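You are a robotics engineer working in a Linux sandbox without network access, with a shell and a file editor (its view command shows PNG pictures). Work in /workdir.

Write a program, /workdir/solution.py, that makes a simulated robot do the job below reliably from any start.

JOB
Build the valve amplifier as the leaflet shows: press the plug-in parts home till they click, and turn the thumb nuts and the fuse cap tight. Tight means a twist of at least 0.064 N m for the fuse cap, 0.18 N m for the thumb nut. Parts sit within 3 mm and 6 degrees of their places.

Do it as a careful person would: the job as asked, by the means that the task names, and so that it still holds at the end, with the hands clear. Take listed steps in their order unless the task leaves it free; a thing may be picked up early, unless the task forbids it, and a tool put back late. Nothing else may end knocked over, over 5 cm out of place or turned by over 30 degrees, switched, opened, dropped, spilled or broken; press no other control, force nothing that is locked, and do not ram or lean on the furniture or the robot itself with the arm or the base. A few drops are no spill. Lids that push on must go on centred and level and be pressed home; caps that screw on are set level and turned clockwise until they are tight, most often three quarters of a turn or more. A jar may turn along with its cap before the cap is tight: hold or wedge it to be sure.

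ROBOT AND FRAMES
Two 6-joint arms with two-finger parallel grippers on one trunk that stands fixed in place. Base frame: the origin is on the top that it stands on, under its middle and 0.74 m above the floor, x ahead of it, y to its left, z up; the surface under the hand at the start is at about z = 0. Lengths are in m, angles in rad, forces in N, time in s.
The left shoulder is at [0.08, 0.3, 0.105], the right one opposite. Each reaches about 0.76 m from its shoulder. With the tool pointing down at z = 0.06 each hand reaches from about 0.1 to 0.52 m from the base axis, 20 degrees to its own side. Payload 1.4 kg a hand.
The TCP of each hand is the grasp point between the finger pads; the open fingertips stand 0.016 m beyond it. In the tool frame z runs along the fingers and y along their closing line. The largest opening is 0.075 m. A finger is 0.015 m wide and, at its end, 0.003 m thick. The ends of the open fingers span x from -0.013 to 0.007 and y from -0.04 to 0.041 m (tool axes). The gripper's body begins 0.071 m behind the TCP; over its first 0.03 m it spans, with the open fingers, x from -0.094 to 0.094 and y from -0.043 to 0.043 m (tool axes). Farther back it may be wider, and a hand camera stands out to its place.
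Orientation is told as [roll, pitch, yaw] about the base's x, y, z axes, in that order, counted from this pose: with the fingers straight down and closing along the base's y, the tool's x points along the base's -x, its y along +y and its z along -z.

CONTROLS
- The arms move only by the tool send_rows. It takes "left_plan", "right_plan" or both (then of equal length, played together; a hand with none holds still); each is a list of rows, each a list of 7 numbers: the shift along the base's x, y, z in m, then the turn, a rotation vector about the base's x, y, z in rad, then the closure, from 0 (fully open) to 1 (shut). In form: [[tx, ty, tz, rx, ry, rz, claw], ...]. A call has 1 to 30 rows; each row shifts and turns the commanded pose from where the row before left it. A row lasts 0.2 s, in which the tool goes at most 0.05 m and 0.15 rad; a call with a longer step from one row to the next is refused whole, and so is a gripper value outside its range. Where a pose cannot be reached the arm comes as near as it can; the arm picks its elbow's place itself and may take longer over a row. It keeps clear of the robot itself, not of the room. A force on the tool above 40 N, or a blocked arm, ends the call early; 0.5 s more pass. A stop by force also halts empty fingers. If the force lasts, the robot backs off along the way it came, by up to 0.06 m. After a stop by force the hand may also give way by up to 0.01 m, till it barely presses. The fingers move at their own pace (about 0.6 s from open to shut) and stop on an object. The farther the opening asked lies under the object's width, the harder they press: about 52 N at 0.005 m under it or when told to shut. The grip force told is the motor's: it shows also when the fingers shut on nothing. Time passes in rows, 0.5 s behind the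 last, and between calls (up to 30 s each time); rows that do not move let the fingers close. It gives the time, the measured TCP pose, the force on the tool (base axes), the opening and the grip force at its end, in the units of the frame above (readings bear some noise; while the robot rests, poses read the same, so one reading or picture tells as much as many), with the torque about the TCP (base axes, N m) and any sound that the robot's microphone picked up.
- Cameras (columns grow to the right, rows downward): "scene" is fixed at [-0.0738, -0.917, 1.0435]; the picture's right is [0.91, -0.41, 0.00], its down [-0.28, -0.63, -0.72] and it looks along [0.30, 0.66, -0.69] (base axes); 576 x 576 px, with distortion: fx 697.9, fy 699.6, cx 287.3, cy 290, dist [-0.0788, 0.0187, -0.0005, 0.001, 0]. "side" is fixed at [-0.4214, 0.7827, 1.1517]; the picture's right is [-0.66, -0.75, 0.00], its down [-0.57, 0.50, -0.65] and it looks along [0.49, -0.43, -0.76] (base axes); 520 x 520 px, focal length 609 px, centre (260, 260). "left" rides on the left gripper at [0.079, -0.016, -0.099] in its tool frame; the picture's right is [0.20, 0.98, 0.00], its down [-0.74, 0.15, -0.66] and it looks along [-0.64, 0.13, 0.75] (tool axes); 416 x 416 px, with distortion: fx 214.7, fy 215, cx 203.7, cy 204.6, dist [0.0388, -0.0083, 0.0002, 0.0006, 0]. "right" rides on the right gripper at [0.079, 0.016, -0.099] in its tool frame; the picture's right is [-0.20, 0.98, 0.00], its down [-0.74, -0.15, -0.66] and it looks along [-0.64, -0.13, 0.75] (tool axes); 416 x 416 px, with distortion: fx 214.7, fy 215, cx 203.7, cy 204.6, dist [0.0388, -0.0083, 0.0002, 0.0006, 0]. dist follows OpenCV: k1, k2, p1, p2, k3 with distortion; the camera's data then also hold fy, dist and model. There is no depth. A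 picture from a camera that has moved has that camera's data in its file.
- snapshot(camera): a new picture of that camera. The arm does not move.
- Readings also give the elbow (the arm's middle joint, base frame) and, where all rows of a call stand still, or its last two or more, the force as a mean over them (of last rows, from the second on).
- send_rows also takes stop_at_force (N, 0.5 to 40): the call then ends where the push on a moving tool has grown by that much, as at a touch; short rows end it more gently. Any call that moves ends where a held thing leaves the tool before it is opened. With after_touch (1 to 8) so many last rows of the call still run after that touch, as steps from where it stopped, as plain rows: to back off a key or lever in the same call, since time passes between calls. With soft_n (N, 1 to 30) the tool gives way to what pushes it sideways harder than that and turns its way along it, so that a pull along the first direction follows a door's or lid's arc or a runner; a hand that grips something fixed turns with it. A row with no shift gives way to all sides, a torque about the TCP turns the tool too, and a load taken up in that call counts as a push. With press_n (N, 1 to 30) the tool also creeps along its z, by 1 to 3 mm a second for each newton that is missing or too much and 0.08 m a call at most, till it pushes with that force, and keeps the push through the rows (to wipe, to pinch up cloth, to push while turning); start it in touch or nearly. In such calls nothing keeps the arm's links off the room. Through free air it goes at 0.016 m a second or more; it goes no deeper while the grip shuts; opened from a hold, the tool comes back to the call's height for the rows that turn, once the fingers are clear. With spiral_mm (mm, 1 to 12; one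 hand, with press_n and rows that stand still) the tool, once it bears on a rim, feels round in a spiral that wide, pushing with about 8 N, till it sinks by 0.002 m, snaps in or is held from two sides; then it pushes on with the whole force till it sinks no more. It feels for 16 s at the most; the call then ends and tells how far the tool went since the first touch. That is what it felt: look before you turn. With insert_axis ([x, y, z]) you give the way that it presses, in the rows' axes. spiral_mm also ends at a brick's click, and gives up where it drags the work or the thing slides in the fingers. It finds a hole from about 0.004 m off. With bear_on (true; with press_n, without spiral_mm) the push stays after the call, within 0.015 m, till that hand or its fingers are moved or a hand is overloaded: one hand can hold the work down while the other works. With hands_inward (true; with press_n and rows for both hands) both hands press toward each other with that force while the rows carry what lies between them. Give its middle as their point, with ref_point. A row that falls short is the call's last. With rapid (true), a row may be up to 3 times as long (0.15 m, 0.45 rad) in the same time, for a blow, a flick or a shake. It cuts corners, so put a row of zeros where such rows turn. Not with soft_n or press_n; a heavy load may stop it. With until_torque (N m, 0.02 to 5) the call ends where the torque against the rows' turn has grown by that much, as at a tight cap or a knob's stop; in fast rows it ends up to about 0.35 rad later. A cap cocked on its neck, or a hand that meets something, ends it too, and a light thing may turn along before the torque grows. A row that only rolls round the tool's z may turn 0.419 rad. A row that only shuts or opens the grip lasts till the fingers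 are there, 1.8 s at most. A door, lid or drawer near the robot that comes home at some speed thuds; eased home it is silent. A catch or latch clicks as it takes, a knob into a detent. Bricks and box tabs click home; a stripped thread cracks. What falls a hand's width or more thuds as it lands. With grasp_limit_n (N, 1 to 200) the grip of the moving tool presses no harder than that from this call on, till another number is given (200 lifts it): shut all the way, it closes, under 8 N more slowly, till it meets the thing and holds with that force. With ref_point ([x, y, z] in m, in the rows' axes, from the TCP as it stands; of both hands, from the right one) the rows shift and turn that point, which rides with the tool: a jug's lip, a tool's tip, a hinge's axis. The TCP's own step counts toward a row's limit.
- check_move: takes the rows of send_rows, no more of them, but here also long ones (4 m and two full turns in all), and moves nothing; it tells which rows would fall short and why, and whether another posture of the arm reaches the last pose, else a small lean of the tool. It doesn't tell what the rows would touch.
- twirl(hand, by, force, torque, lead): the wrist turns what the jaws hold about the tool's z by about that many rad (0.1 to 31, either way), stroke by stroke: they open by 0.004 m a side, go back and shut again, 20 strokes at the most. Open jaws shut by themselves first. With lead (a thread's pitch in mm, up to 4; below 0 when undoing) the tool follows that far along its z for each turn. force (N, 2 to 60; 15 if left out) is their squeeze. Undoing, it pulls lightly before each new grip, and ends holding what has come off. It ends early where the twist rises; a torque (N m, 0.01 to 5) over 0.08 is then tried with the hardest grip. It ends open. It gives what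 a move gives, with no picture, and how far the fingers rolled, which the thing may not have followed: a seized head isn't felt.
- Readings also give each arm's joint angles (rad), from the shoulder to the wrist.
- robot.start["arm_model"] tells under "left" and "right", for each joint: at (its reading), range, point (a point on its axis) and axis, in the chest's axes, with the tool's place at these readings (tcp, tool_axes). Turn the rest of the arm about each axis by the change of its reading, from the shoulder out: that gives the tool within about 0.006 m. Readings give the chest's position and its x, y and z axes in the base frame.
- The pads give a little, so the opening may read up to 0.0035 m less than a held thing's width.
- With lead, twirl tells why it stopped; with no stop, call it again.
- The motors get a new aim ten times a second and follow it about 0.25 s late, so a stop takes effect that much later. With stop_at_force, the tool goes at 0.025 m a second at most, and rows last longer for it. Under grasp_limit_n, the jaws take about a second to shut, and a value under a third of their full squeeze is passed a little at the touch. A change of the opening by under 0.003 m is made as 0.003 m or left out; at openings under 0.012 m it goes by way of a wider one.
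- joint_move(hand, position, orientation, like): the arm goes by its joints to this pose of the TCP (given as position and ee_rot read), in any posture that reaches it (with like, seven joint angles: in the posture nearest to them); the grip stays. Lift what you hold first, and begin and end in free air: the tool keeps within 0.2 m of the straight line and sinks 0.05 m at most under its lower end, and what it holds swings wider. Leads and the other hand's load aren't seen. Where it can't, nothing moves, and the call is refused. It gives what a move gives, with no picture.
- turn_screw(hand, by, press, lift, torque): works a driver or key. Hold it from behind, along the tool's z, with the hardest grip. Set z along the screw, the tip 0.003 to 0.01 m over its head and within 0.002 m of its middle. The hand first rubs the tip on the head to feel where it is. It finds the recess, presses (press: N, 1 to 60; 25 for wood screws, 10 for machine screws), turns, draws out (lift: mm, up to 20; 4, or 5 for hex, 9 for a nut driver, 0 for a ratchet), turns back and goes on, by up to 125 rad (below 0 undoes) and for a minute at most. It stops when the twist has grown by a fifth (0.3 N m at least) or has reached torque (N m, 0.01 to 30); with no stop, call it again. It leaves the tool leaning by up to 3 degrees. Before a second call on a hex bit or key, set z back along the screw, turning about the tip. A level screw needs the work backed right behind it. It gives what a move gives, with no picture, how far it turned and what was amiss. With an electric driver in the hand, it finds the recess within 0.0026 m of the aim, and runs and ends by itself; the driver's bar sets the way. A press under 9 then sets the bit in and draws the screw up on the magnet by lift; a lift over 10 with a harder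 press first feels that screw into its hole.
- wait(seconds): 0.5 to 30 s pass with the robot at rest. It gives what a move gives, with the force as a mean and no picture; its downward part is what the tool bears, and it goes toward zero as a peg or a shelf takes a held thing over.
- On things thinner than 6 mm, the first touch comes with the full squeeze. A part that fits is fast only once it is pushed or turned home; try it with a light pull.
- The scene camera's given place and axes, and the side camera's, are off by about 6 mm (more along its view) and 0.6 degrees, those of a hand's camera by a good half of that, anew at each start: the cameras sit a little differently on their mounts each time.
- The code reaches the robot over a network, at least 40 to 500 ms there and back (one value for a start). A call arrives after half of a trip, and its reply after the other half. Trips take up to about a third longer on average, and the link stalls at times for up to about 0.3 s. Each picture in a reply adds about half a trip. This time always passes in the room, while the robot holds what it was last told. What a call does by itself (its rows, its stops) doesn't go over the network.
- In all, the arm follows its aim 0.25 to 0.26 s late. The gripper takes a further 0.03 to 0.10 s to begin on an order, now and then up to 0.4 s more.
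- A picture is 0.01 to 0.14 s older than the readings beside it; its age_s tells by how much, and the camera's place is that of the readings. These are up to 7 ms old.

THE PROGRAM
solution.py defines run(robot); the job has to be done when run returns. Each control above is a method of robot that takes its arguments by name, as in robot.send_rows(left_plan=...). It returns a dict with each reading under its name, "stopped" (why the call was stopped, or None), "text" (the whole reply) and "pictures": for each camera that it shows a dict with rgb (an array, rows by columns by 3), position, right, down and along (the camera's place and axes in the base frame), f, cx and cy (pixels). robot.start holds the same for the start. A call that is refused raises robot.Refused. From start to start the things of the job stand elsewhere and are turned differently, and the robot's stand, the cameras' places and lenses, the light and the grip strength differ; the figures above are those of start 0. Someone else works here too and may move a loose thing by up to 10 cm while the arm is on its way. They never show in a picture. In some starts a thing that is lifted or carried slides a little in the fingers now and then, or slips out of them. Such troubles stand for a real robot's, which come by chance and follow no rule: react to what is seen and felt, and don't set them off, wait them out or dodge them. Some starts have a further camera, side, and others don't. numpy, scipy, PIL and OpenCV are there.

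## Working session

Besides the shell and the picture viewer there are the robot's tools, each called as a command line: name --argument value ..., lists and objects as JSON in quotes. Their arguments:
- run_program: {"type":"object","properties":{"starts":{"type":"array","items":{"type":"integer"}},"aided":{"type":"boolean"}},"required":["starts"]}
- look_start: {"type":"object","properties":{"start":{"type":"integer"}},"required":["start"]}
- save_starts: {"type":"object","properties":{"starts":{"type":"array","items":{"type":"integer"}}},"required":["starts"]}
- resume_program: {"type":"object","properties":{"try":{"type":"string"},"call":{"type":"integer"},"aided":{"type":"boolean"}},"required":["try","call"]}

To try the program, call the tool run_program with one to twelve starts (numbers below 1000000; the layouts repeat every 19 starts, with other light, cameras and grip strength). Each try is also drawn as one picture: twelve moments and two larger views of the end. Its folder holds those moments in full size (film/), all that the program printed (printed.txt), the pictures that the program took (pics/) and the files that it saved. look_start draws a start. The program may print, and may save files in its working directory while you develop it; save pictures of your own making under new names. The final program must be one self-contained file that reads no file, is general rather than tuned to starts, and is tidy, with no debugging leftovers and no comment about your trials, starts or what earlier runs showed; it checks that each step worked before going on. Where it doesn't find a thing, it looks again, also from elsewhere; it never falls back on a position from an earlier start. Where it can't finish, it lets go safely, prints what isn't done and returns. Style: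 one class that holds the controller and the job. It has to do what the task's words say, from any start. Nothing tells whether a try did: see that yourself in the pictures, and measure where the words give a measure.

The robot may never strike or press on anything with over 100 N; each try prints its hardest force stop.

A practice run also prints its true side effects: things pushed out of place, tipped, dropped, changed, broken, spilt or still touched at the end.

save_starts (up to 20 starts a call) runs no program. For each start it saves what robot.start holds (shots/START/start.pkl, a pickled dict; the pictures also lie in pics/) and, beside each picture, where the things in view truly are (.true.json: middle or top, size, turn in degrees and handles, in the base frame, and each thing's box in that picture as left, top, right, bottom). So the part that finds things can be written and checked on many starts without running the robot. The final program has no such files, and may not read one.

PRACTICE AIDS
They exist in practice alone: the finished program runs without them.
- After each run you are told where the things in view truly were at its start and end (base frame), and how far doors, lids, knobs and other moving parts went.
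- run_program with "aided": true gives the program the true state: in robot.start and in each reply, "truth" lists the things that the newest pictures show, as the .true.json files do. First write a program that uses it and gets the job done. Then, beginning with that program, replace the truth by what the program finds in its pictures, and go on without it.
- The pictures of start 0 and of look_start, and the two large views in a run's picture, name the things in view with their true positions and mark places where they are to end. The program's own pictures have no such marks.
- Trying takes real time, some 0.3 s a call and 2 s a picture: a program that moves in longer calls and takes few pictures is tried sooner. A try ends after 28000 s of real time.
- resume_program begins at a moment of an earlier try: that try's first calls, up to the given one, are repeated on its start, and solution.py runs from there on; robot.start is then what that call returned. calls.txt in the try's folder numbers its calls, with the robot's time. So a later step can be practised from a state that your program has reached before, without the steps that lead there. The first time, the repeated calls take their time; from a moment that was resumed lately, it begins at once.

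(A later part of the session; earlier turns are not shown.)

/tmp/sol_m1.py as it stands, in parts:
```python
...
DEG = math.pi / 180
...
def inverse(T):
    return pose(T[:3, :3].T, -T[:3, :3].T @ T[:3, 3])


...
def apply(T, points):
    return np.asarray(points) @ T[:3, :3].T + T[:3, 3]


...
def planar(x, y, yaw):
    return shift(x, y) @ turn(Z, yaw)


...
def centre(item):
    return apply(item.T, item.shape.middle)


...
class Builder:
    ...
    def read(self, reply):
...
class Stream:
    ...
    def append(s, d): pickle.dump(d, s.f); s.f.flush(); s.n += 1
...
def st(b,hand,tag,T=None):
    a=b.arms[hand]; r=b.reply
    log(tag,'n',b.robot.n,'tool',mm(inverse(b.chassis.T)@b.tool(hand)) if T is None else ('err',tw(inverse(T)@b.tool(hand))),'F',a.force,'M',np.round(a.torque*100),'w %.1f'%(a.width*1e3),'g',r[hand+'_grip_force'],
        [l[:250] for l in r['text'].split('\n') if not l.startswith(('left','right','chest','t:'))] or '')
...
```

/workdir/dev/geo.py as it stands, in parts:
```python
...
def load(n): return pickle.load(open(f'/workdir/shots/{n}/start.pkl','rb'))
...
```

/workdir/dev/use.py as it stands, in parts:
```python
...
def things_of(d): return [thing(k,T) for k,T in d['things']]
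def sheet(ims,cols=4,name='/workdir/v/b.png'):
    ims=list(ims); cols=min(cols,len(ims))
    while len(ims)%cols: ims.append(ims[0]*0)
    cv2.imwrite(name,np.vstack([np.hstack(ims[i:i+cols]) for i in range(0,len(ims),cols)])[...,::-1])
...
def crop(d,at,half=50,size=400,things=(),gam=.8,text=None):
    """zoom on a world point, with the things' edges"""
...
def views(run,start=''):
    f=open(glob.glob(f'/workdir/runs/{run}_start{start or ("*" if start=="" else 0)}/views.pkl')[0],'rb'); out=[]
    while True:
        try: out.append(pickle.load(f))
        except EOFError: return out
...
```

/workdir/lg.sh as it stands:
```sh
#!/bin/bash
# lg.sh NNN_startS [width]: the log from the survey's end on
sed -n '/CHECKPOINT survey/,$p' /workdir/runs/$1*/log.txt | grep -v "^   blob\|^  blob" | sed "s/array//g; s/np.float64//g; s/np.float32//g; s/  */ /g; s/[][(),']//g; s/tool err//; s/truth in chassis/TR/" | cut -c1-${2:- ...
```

```bash
cd /workdir && ./lg.sh 024_start16 | grep -v "^ sight" | cut -c1-150; echo; ./lg.sh 024_start49 | head; ./lg.sh 024_start54 | grep -v "sink 8\|in hand\|sight" | cut -c1-140 | head -40;  sed 's/MOCK out.*//' /tmp/m1.txt | grep .
```

```text
CHECKPOINT survey call 137
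===== fuse 0
 fits fuse {left: 0 0.5 right: 2 1.4}
 route fuse left 0.5
 pick fit fuse  0. 0. 0. 0.3 -1.2 0.  0.45 33
 in hand fuse -0. 0.1 0. 0.3 0.1 0.1 0.70 20
CHECKPOINT got_fuse0 call 146
 bring fuse 0.7
 in hand fuse -0. 0.1 -0. 0.1 -0. -0.  0.67 18
 in hand fuse -0. 0. 0. 0.1 0.1 -0.  0.78 18
hover n 155 mid  0.1 -0.2 92.9 TR  0.2 -0.4 93.  1 102.0 F  5.2 -2.6 2.3 M 1. 2. 0. w 5.3 
sink 8 n 157 mid -8.7 0.8 88.8 TR -8.8 1.6 89.  2 103.0 F -4.7 4.1 -2.3 M -4. -2. -9. w 5.3 
sink 8 n 159 mid -9.8 0.7 83.1 TR -9.8 0.6 83.  2 103.0 F  3.3 -0.4 3.6 M  2. 10. -2. w 5.3 
sink 8 n 161 mid -9.1 1. 78.1 TR -9.8 0.6 78.  2 103.0 F  0.5 -0.4 1.3 M  1. 7. -7. w 5.3 
sink 8 n 163 mid -9.1 1.2 73.7 TR -9.8 0.6 74.  2 103.0 F -0.4 1.3 2.6 M  0. 8. -6. w 5.3 
sink 8 n 165 mid -9.3 1.1 69.5 TR -9.8 1.6 70.  3 103.0 F 0.1 1.4 2.  M  1. 8. -3. w 5.3 
sink 8 n 167 mid -9.8 0.9 67.  TR -9.8 0.6 68.  2 103.0 F  3.2 -1.1 9.9 M  2. 4. -4. w 5.3 
sink 8 n 169 mid -9.6 0.6 66.7 TR -9.8 0.6 68.  2 103.0 F  2.2 -0.3 14.6 M -1. 2. -5. w 5.3 
 -147. 13. 68. 0 103.0 0.052 0.084
===== fuse cap 0
 fits fuse cap {left: 0 0.0 right: 0 0.8}
 route fuse cap right 0.8
 locate fuse cap 3.67 1.0
 pick fit fuse cap -0. -0. -0. 0.5 0.2 -0.1 0.81 73
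 in hand fuse cap -0.1 0.2 -0. -1. 0. -0.  1.00 34
CHECKPOINT got_fusecap0 call 182
 bring fuse cap 1.0
 in hand fuse cap -0.1 0.6 -0. -1. 0.1 -0.1 0.90 31
 in hand fuse cap -0.1 0.5 -0. -1.1 0.1 -0.1 0.94 31
hover n 191 mid  4.7 -1.1 89.4 TR  5.2 -1.4 89.  2 -154.0 F 6.3 8.7 3.4 M -7. 1. 5. w 22.1 
sink 8 n 193 mid  7.8 -0.9 83.5 TR  7.2 -2.4 84.  2 -154.0 F 3. 2.7 6.4 M -2. 2. 0. w 22.1 
sink 8 n 195 mid  8. -0.9 83.9 TR  7.2 -2.4 84.  2 -154.0 F 3.8 4.8 9.6 M -3. -2. 3. w 22.1 
2.0N -0.1 1.3 1.32.0N -4.2 1.3 0.32.9N 1.0 -1.1 -2.5
felt True n 203 mid -1.5 0.5 79.1 TR  0.2 0.6 79.  1 -155.0 F -1.4 -9.1 2.9 M 38. 5. 7. w 22.1 
sink 8 n 205 mid  1.1 0.3 78.2 TR  0.2 0.6 79.  0 -155.0 F 5.7 5.7 7.8 M -17. 23. -3. w 22.1 
sink 8 n 207 mid  0.8 1.5 78.  TR  0.2 0.6 79.  1 -155.0 F -0.9 0.1 7.  M -31. 27. -3. w 22.1 
 -135. 12. 79. 0 -155.0 0.067 0.091
CHECKPOINT cap call 211
strokes left 245  0. 180. 0. 0. 0. 23.
turn g10 M0 8 n 219  -0.5 -0.4 -0.3 -0.2 1.  0.4 F  4. -5.3 1.  M  0. -9. 7. w 22.1 g 13.6 
 -135. 12. 78. 0 -36.0 0.066 0.09
turn g10 M0 -2 n 227  -0.9 -0.6 0.5 -0.1 0.5 0.3 F  1.5 -6.6 1.8 M 12. 4. 10. w 22.1 g 13.0 
 -135. 12. 78. 0 82.0 0.066 0.09
turn g10 M0 -3 n 235  -0.6 0.6 -0.3 -0.4 1.  0.8 F  4.9 -5.5 1.5 M 5. 9. 9. w 22.6 g 8.2 
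 -135. 12. 77. 0 -155.0 0.065 0.089
turn g10 M0 -1 n 243  -0.2 -0.3 -0.4 0.1 0.8 -0.4 F  3.6 -6.1 2.  M -7. -9. 9. w 22.1 g 11.3 
 -135. 12. 76. 0 -36.0 0.064 0.088
turn g10 M0 -10 n 251  -0.5 1.5 -0.9 5.9 1.8 -0.3 F  2.9 -1.3 -0.4 M -2. -4. 14. w 22.3 g 10.6 
 -135. 12. 76. 0 -154.0 0.064 0.088
turn g10 M0 2 n 257   -4.8 -2.2 -128.2 10.  13.2 0.8 F -2.4 1. -1.8 M  7. -4. 7. w 0.7 g 1.0 stopped in row 15 left hand: the held thing left the tool
 -135. 12. 76. 0 -154.0 0.064 0.088
turn g14 M0 2 n 265  -0.3 1.2 -0.9 6.6 1.5 -0.3 F  4.3 -5.4 0.7 M  1. -3. 19. w 22.3 g 11.8 
 -135. 12. 76. 0 -154.0 0.064 0.088
turn g20 M0 0 n 273  -1.  1.1 -1.  6.2 1.4 -0.5 F  5.2 -5.7 1.9 M  4. 10. 22. w 22.1 g 17.6 
 -135. 12. 76. 0 -154.0 0.064 0.088
turn g30 M0 -3 n 281   -0.8 -3.5 0.3 -10.3 0.3 0.2 F -1.2 -5.2 7.5 M  6. -1. 8. w 17.8 g 31.0 
 -135. 12. 76. 0 -154.0 0.064 0.088
turn g50 M0 6 n 289  -1.  -2.2 -0.4 -9.8 0.7 -0.2 F -2.4 -5.5 3.8 M 22. -1. 24. w 18.0 g 53.5 
 -135. 12. 76. 0 -154.0 0.064 0.088

CHECKPOINT survey call 116
===== fuse 0
 fits fuse {left: 0 0.7 right: 0 0.7}
 route fuse left 0.7
 pick fit fuse -0. -0. -0. 1. 0.8 -0.  0.33 33
Traceback most recent call last:
 File "solution.py" line 1827 in guarded
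 try: fb
 ~^^^
 File "solution.py" line 1968 in job
CHECKPOINT survey call 139
===== input valve 0
 fits input valve {left: 0 0.9 right: 0 0.0}
 route input valve left 1.6
 ends input valve 1.8648248151381615
 route input valve left 1.6
 locate input valve 1.4 1.0
 pick fit input valve  0. 0. 2.3 0.4 -0.5 0.1 0.37 86
CHECKPOINT got_inputvalve0 call 159
 bring input valve 0.0
hover n 169 mid  0.9 -0.1 90.3 TR  0.7 -2.  86.  1 50.0 F 5.1 4.6 1.2 M  2. 2. -1. w 19.8 
2.0N 1.1 0.3 0.12.0N -2.9 1.0 -0.12.4N 1.1 -0.7 0.01.9N -3.2 -0.3 -0.22.9N 2.0 0.5 -0.21.8N -3.1 0.9 0.13.2N 2.1 1.8 0.11.8N -3.4 -0.7 -0.23
felt False n 199 mid -3.4 1.3 84.3 TR -1.3 0.  81.  1 50.0 F -1.8 -6.8 8.7 M -17. 15. 5. w 19.8 
sink 14 n 203 mid -1.2 1. 83.2 TR -0.3 0.  80.  0 51.0 F  3.3 1.7 18.6 M -7. 36. -3. w 19.8 heard: snap
  29. -45. 80. 0 51.0 0.053 0.107
===== output valve 1
 fits output valve {left: 0 0.0 right: 0 0.1}
 route output valve right 0.1
 ends output valve 1.136136932616901
 route output valve left 0.2
 locate output valve 1.8 0.48
 pick fit output valve  0. -0. 3.9 1.5 1.5 0.  0.41 56
CHECKPOINT got_outputvalve1 call 231
 bring output valve 0.3
hover n 241 mid  -0.1 0.4 101.6 TR -42. 231. 11. 90 -174.0 F 4.5 6.1 1.  M 2. 7. 1. w 19.8 
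2.0N 1.5 -0.3 -4.6
felt True n 251 mid -1.6 -0.7 92.8 TR -42. 231. 11. 90 -174.0 F -4.3 -6.1 -1.4 M -5. -9. -2. w 19.8 
sink 14 n 257 mid -0.1 0.1 91.1 TR -42. 231. 11. 90 -174.0 F -1.7 -1.8 14.3 M  8. 14. -2. w 19.8 
sink 20 n 259 mid  1.9 -0.2 89.5 TR -42. 231. 11. 90 -174.0 F  1.1 1.6 21.6 M -4. 13. -1. w 19.8 
sink 20 n 261 mid  0.7 0.5 90.  TR -42. 231. 11. 90 -174.0 F -2.4 -1.8 22.1 M 11. 14. -5. w 19.8 
sink 26 n 263 mid  2.1 -1. 88.2 TR -42. 231. 11. 90 -174.0 F -0.7 -1.5 22.8 M 22. 15. -8. w 19.8 
sink 26 n 265 mid  1.8 -0.8 87.4 TR -42. 231. 11. 90 -174.0 F -1.6 -2.1 23.2 M 17. 19. -5. w 19.8 
sink 26 n 267 mid  1.7 -1. 86.9 TR -42. 231. 11. 90 -174.0 F  0.5 -0.4 26.8 M  7. 24. -2. w 19.8 
sink 32 n 269 mid  2.4 -1.2 84.2 TR -42. 231. 11. 90 -174.0 F  0.6 1.5 27.9 M  7. 28. -5. w 19.8 
 -130. 186. 11. 90 -174.0 0.0 0.021
===== can 0
 fits can {left: 4 2.3 right: 0 0.5}
 route can left 1.4
 route can left 0.6
 ends can 1.1698692
1 603s cpu 14 capacitor0 (0, (0.1))2.6 !!the right hand has no room at the capacitors place; can0 (0, (1.0))2.2 !!the right hand has no room at the cans place; nut2 (2, (1.7))3.0 l135@-15
3 745s cpu 28 transformer1 (0, (0.2))0.4 R[(right, (0.1)), ((0.5), 3)]; capacitor1 (0, (0.0))0.0 R[(left, (0.3)), ((0.0), 10)]; input valve1 (0, (0.0))0.2 R[(left, (1.1)), ((0.4), 2)]; output valve1 (0, (0.0))0.0 R[(left, (3.6)), ((0.0), 3)]; can0 (0, (0.5))3.4 !!no free way for the left arm; can1 (0, (0.5))0.9 R[(left, (0.4)), ((1.0), 1)]; guard0 (14, (0.5))7.8; nut3 (0, (0.4))0.4 R[(right, (0.0)), ((0.4), 3)] l255@0
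4 706s cpu 33 transformer1 (0, (0.4))0.4 R[(right, (0.3)), ((0.4), 1)]; fuse cap0 (0, (0.0))0.0 R[(right, (0.0)), ((0.0), 1)] l250@0; rectifier0 (0, (0.1))0.4 R[(left, (0.0)), ((0.4), 2)]; capacitor0 (0, (0.0))0.0 R[(left, (0.2)), ((0.0), 6)]; capacitor1 (0, (0.0))0.4 R[(left, (0.4)), ((0.4), 18)]; input valve0 (0, (0.0))3.5 !!the right hand has no room at the input valves place; input valve1 (0, (0.0))0.0 R[(right, (0.6)), ((0.8), 4)]; output valve1 (0, (0.0))inf R[(left, (0.4))] !!no free way for the right arm; can0 (0, (0.7))0.7 R[(left, (0.0)), ((0.8), 2)]; can1 (0, (0.7))0.7 R[(left, (0.0)), ((1.5), 14)]; guard0 (14, (0.6))6.6; knob1 (4, (2.4))2.8
5 546s cpu 21 transformer1 (0, (0.5))0.5 R[(right, (1.3)), ((0.5), 1)]; capacitor1 (0, (0.0))1.8 !!out of the left arms reach; output valve1 (0, (0.0))3.1; guard0 (14, (0.5))4.2; nut3 (0, (0.5))inf R[(left, inf)] !!no hand gets hold of the nut; knob0 (2, (1.8))1.9; knob1 (2, (1.1))3.5 !!no free way for the right arm
6 669s cpu 21 transformer1 (0, (0.9))0.9 R[(right, (0.7)), ((0.9), 1)]; input valve1 (0, (0.0))2.2 R[(right, (0.2)), ((2.2), 28)]; output valve1 (0, (0.0))0.0 R[(left, (1.9)), ((0.0), 1)]
7 609s cpu 20 input valve1 (0, (0.0))0.0 R[(right, (0.5)), ((0.0), 12)]; nut3 (0, (0.6))0.6 R[(right, (1.3)), ((0.6), 1)] r250@0; knob0 (0, (inf)) !!no hand has room at the knobs place
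8 647s cpu 24 transformer1 (0, (0.7))0.7 R[(right, (0.0)), ((0.9), 6)]; nut0 (2, (1.7))1.7 l170@-15; rectifier0 (0, (0.2))1.0 !!out of the right arms reach; capacitor0 (0, (0.1))3.7; capacitor1 (0, (0.1))0.1 R[(left, (0.1)), ((0.2), 21)]; input valve0 (0, (0.0))2.8 !!the right hand has no room at the input valves place; input valve1 (0, (0.0))0.1 R[(left, (0.2)), ((0.5), 38)]; output valve1 (0, (0.1))inf R[(left, inf)] !!no hand gets hold of the output valve; can0 (0, (1.0))1.0 R[(left, (0.2)), ((1.1), 29)]; can1 (1, (0.9))0.9 R[(left, (0.0)), ((1.0), 8)]; guard0 (14, (0.7))inf; nut3 (0, (0.7))1.7 !!no free way for the left arm; knob1 (2, (2.0))2.0
9 680s cpu 45 transformer1 (0, (0.8))0.9 R[(right, (0.0)), ((0.9), 1)]; nut0 (2, (1.7))1.7 l175@-15; rectifier0 (0, (0.2))0.3 R[(left, (0.8)), ((1.0), 8)]; capacitor0 (0, (0.1))3.8 !!the hands cannot meet to pass on the capacitor; capacitor1 (0, (0.1))0.2 R[(left, (0.0)), ((1.1), 6)]; input valve0 (0, (0.1))3.3; input valve1 (0, (0.1))0.4 R[(left, (0.0)), ((1.3), 4)]; output valve0 (0, (0.1))1.5 !!the right hand has no room at the output valves place; output valve1 (0, (0.1))0.1 R[(left, (0.2)), ((0.1), 5)]; can0 (1, (1.1))1.1 R[(left, (0.0)), ((1.7), 14)]; can1 (1, (1.0))1.4 R[(left, (0.0)), ((1.7), 25)]; guard0 (14, (0.7))inf !!no free way for the left arm; nut3 (0, (0.7)) !!no nut is to be seen; knob1 (4, (2.6))2.6
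10 718s cpu 29 nut1 (3, (1.9))1.9 l140@-15; rectifier0 (0, (0.0))0.2 R[(left, (0.3)), ((0.3), 1)]; capacitor0 (0, (0.1))inf R[(left, (0.3)), ((0.1), 2)] !!no free way for the left arm; capacitor1 (0, (0.2))0.2 R[(left, (0.0)), ((0.3), 1)]; input valve0 (0, (0.0))0.0 R[(left, (0.0)), ((0.0), 5)]; input valve1 (0, (0.0))0.0 R[(left, (0.0)), ((0.1), 2)]; output valve0 (0, (0.0))0.4 R[(left, (0.0)), ((0.4), 6)]; output valve1 (0, (0.2))0.2 R[(left, (0.4)), ((1.1), 45)]; can0 (0, (0.5))0.9 R[(left, (0.1)), ((0.9), 12)]; can1 (0, (0.7))1.0 R[(left, (0.0)), ((1.0), 3)]; guard0 (14, (0.8))inf !!the hands cannot meet to pass on the guard; nut3 (4, (1.9))1.9 l130@-15
11 643s cpu 20 nut1 (2, (1.7))1.7 r175@-15; rectifier0 (0, (0.1))0.1 R[(left, (0.7)), ((0.1), 1)]; input valve1 (0, (0.0))4.0
12 756s cpu 21 nut1 (2, (1.7))1.8 l155@-15; capacitor0 (0, (0.0))1.7 !!no free way for the right arm; capacitor1 (0, (0.1))0.1 R[(left, (0.3)), ((0.1), 1)]; input valve0 (0, (0.0))0.4 R[(left, (0.0)), ((0.4), 2)]; input valve1 (0, (0.0))0.0 R[(left, (0.0)), ((0.2), 11)]; output valve1 (0, (0.1))0.4 R[(left, (0.1)), ((0.4), 34)]; can0 (0, (0.6))0.7 R[(left, (2.1)), ((1.0), 10)]; can1 (0, (0.6))0.6 R[(left, (0.0)), ((1.3), 5)]; guard0 (14, (0.6))inf; nut3 (0, (1.1)) !!no nut is to be seen; knob1 (0, (0.2))0.2 R[(right, (0.0)), ((0.2), 2)]
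13 617s cpu 22 rectifier0 (0, (0.0))0.4 R[(right, (0.2)), ((1.3), 55)]; can1 (0, (0.6))5.1
14 615s cpu 15 transformer1 (0, (0.5))0.5 R[(right, (1.3)), ((0.5), 2)]; guard0 (14, (0.6))4.9 !!the hands cannot meet to pass on the guard; knob0 (2, (1.8))1.8; knob1 (0, (0.5))0.5 R[(left, (1.7)), ((0.5), 3)]
15 654s cpu 16 transformer1 (4, (2.2))2.2 R[(right, (0.7)), ((2.2), 28)]; nut1 (4, (2.4))2.4 r50@-15; rectifier0 (0, (0.1))0.1 R[(left, (4.2)), ((0.1), 1)]
16 571s cpu 15 input valve1 (0, (0.0)) !!no input valve is to be seen
17 588s cpu 15 transformer0 (0, (0.4))3.1; transformer1 (0, (0.3))0.3 R[(right, (0.7)), ((0.3), 1)]; rectifier0 (0, (0.2))0.5 R[(left, (0.2)), ((0.6), 1)]; output valve1 (0, (0.0))2.6 !!no free way for the right arm; nut2 (0, (1.0))3.1 l245@0
18 668s cpu 16 transformer1 (0, (0.4))0.4 R[(right, (0.3)), ((0.6), 15)]; fuse cap0 (0, (0.0))0.0 R[(right, (0.1)), ((0.0), 1)] l250@0; capacitor1 (0, (0.0))4.6; input valve1 (0, (0.0))0.7 R[(left, (0.0)), ((0.7), 1)]; output valve1 (0, (0.0))2.0 !!out of the right arms reach; nut3 (0, (0.4))3.6 l250@0
```

```bash
cd /workdir && cat > /tmp/t.py <<'E'
exec(open('/workdir/dev/use.py').read())
ims=[]
for s in (49,16):
    D=[d for d in views('024',s) if d['tag']=='fuse']
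    for d in D[:4 if s==16 else 1]:
        T=things_of(d); f=[t for t in T if t.kind=='fuse'][0]; ims.append(crop(d,centre(f),45,300,[t for t in T if t.kind in('fuse','rack')])); ims.append(crop(d,centre(f),45,300))
for s,k in ((30,'input valve'),(54,'input valve'),(30,'output valve')):
    D=[d for d in views('024',s) if d['tag']==k]; st=pickle.load(open(f'runs/024_start{s}/state_survey.pkl','rb')); ch=[t for t in st['things'] if t['kind']=='chassis'][0]['T']
    c=json.load(open(f'shots/{s%19}/pics/000_scene.true.json'))['things'][0]; F=ch@inverse(planar(*c['centre'][:2],c['yaw']*DEG)); out=[]
    for d in D[:8]:
        T=things_of(d); tr=[apply(F,t['centre']) for t in d['truth'] if t['name']==k]; L=[t for t in T if t.kind==k]
        tool=[a['tool'][:3,3] for a in d['arms'].values() if a['load']] or [D[2]['arms'][D[2]['camera']]['tool'][:3,3]]
        it=min(L,key=lambda t:np.linalg.norm(centre(t)-tool[0]))
        if tr: p=min(tr,key=lambda p:np.linalg.norm(p-centre(it))); out.append(((p-centre(it))@it.T[:3,:3]*1e3).round(1))
        if d is D[2] or d is D[3] or d is D[4]: ims.append(crop(d,centre(it),75,300,[it]))
    print(s,k,*out)
sheet(ims,5)
E
python3 /tmp/t.py
```

```text
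30 input valve [0.3 0.7 0.7] [0.3 0.7 0.7] [ 0.3  0.7 -0.3] [-0.4  1.3  2.1] [0.1 1.4 3.5] [0.8 1.2 4.1] [-0.3 -0.1  3.8] [0.2 1.5 3.3]
54 input valve [0.3 2.1 1.5] [0.3 2.1 1.5] [ 0.3  0.1 -0.7] [-1.7  1.7 -3.4] [-0.6  0.4 -4.1] [ 0.4  0.3 -2.9] [-0.1  0.6 -4.7] [ 0.3  0.9 -3.1]
30 output valve [ 0.3 -1.6  0.7] [ 0.3 -1.6  0.7] [ 0.3 -3.2  6.9] [-1.   0.5  0.5] [-1.1 -0.5  1.2] [ 1.  -0.3 -0.2] [ 0.4 -2.8 -0.6] [ 1.  -2.1 -1.5]
```

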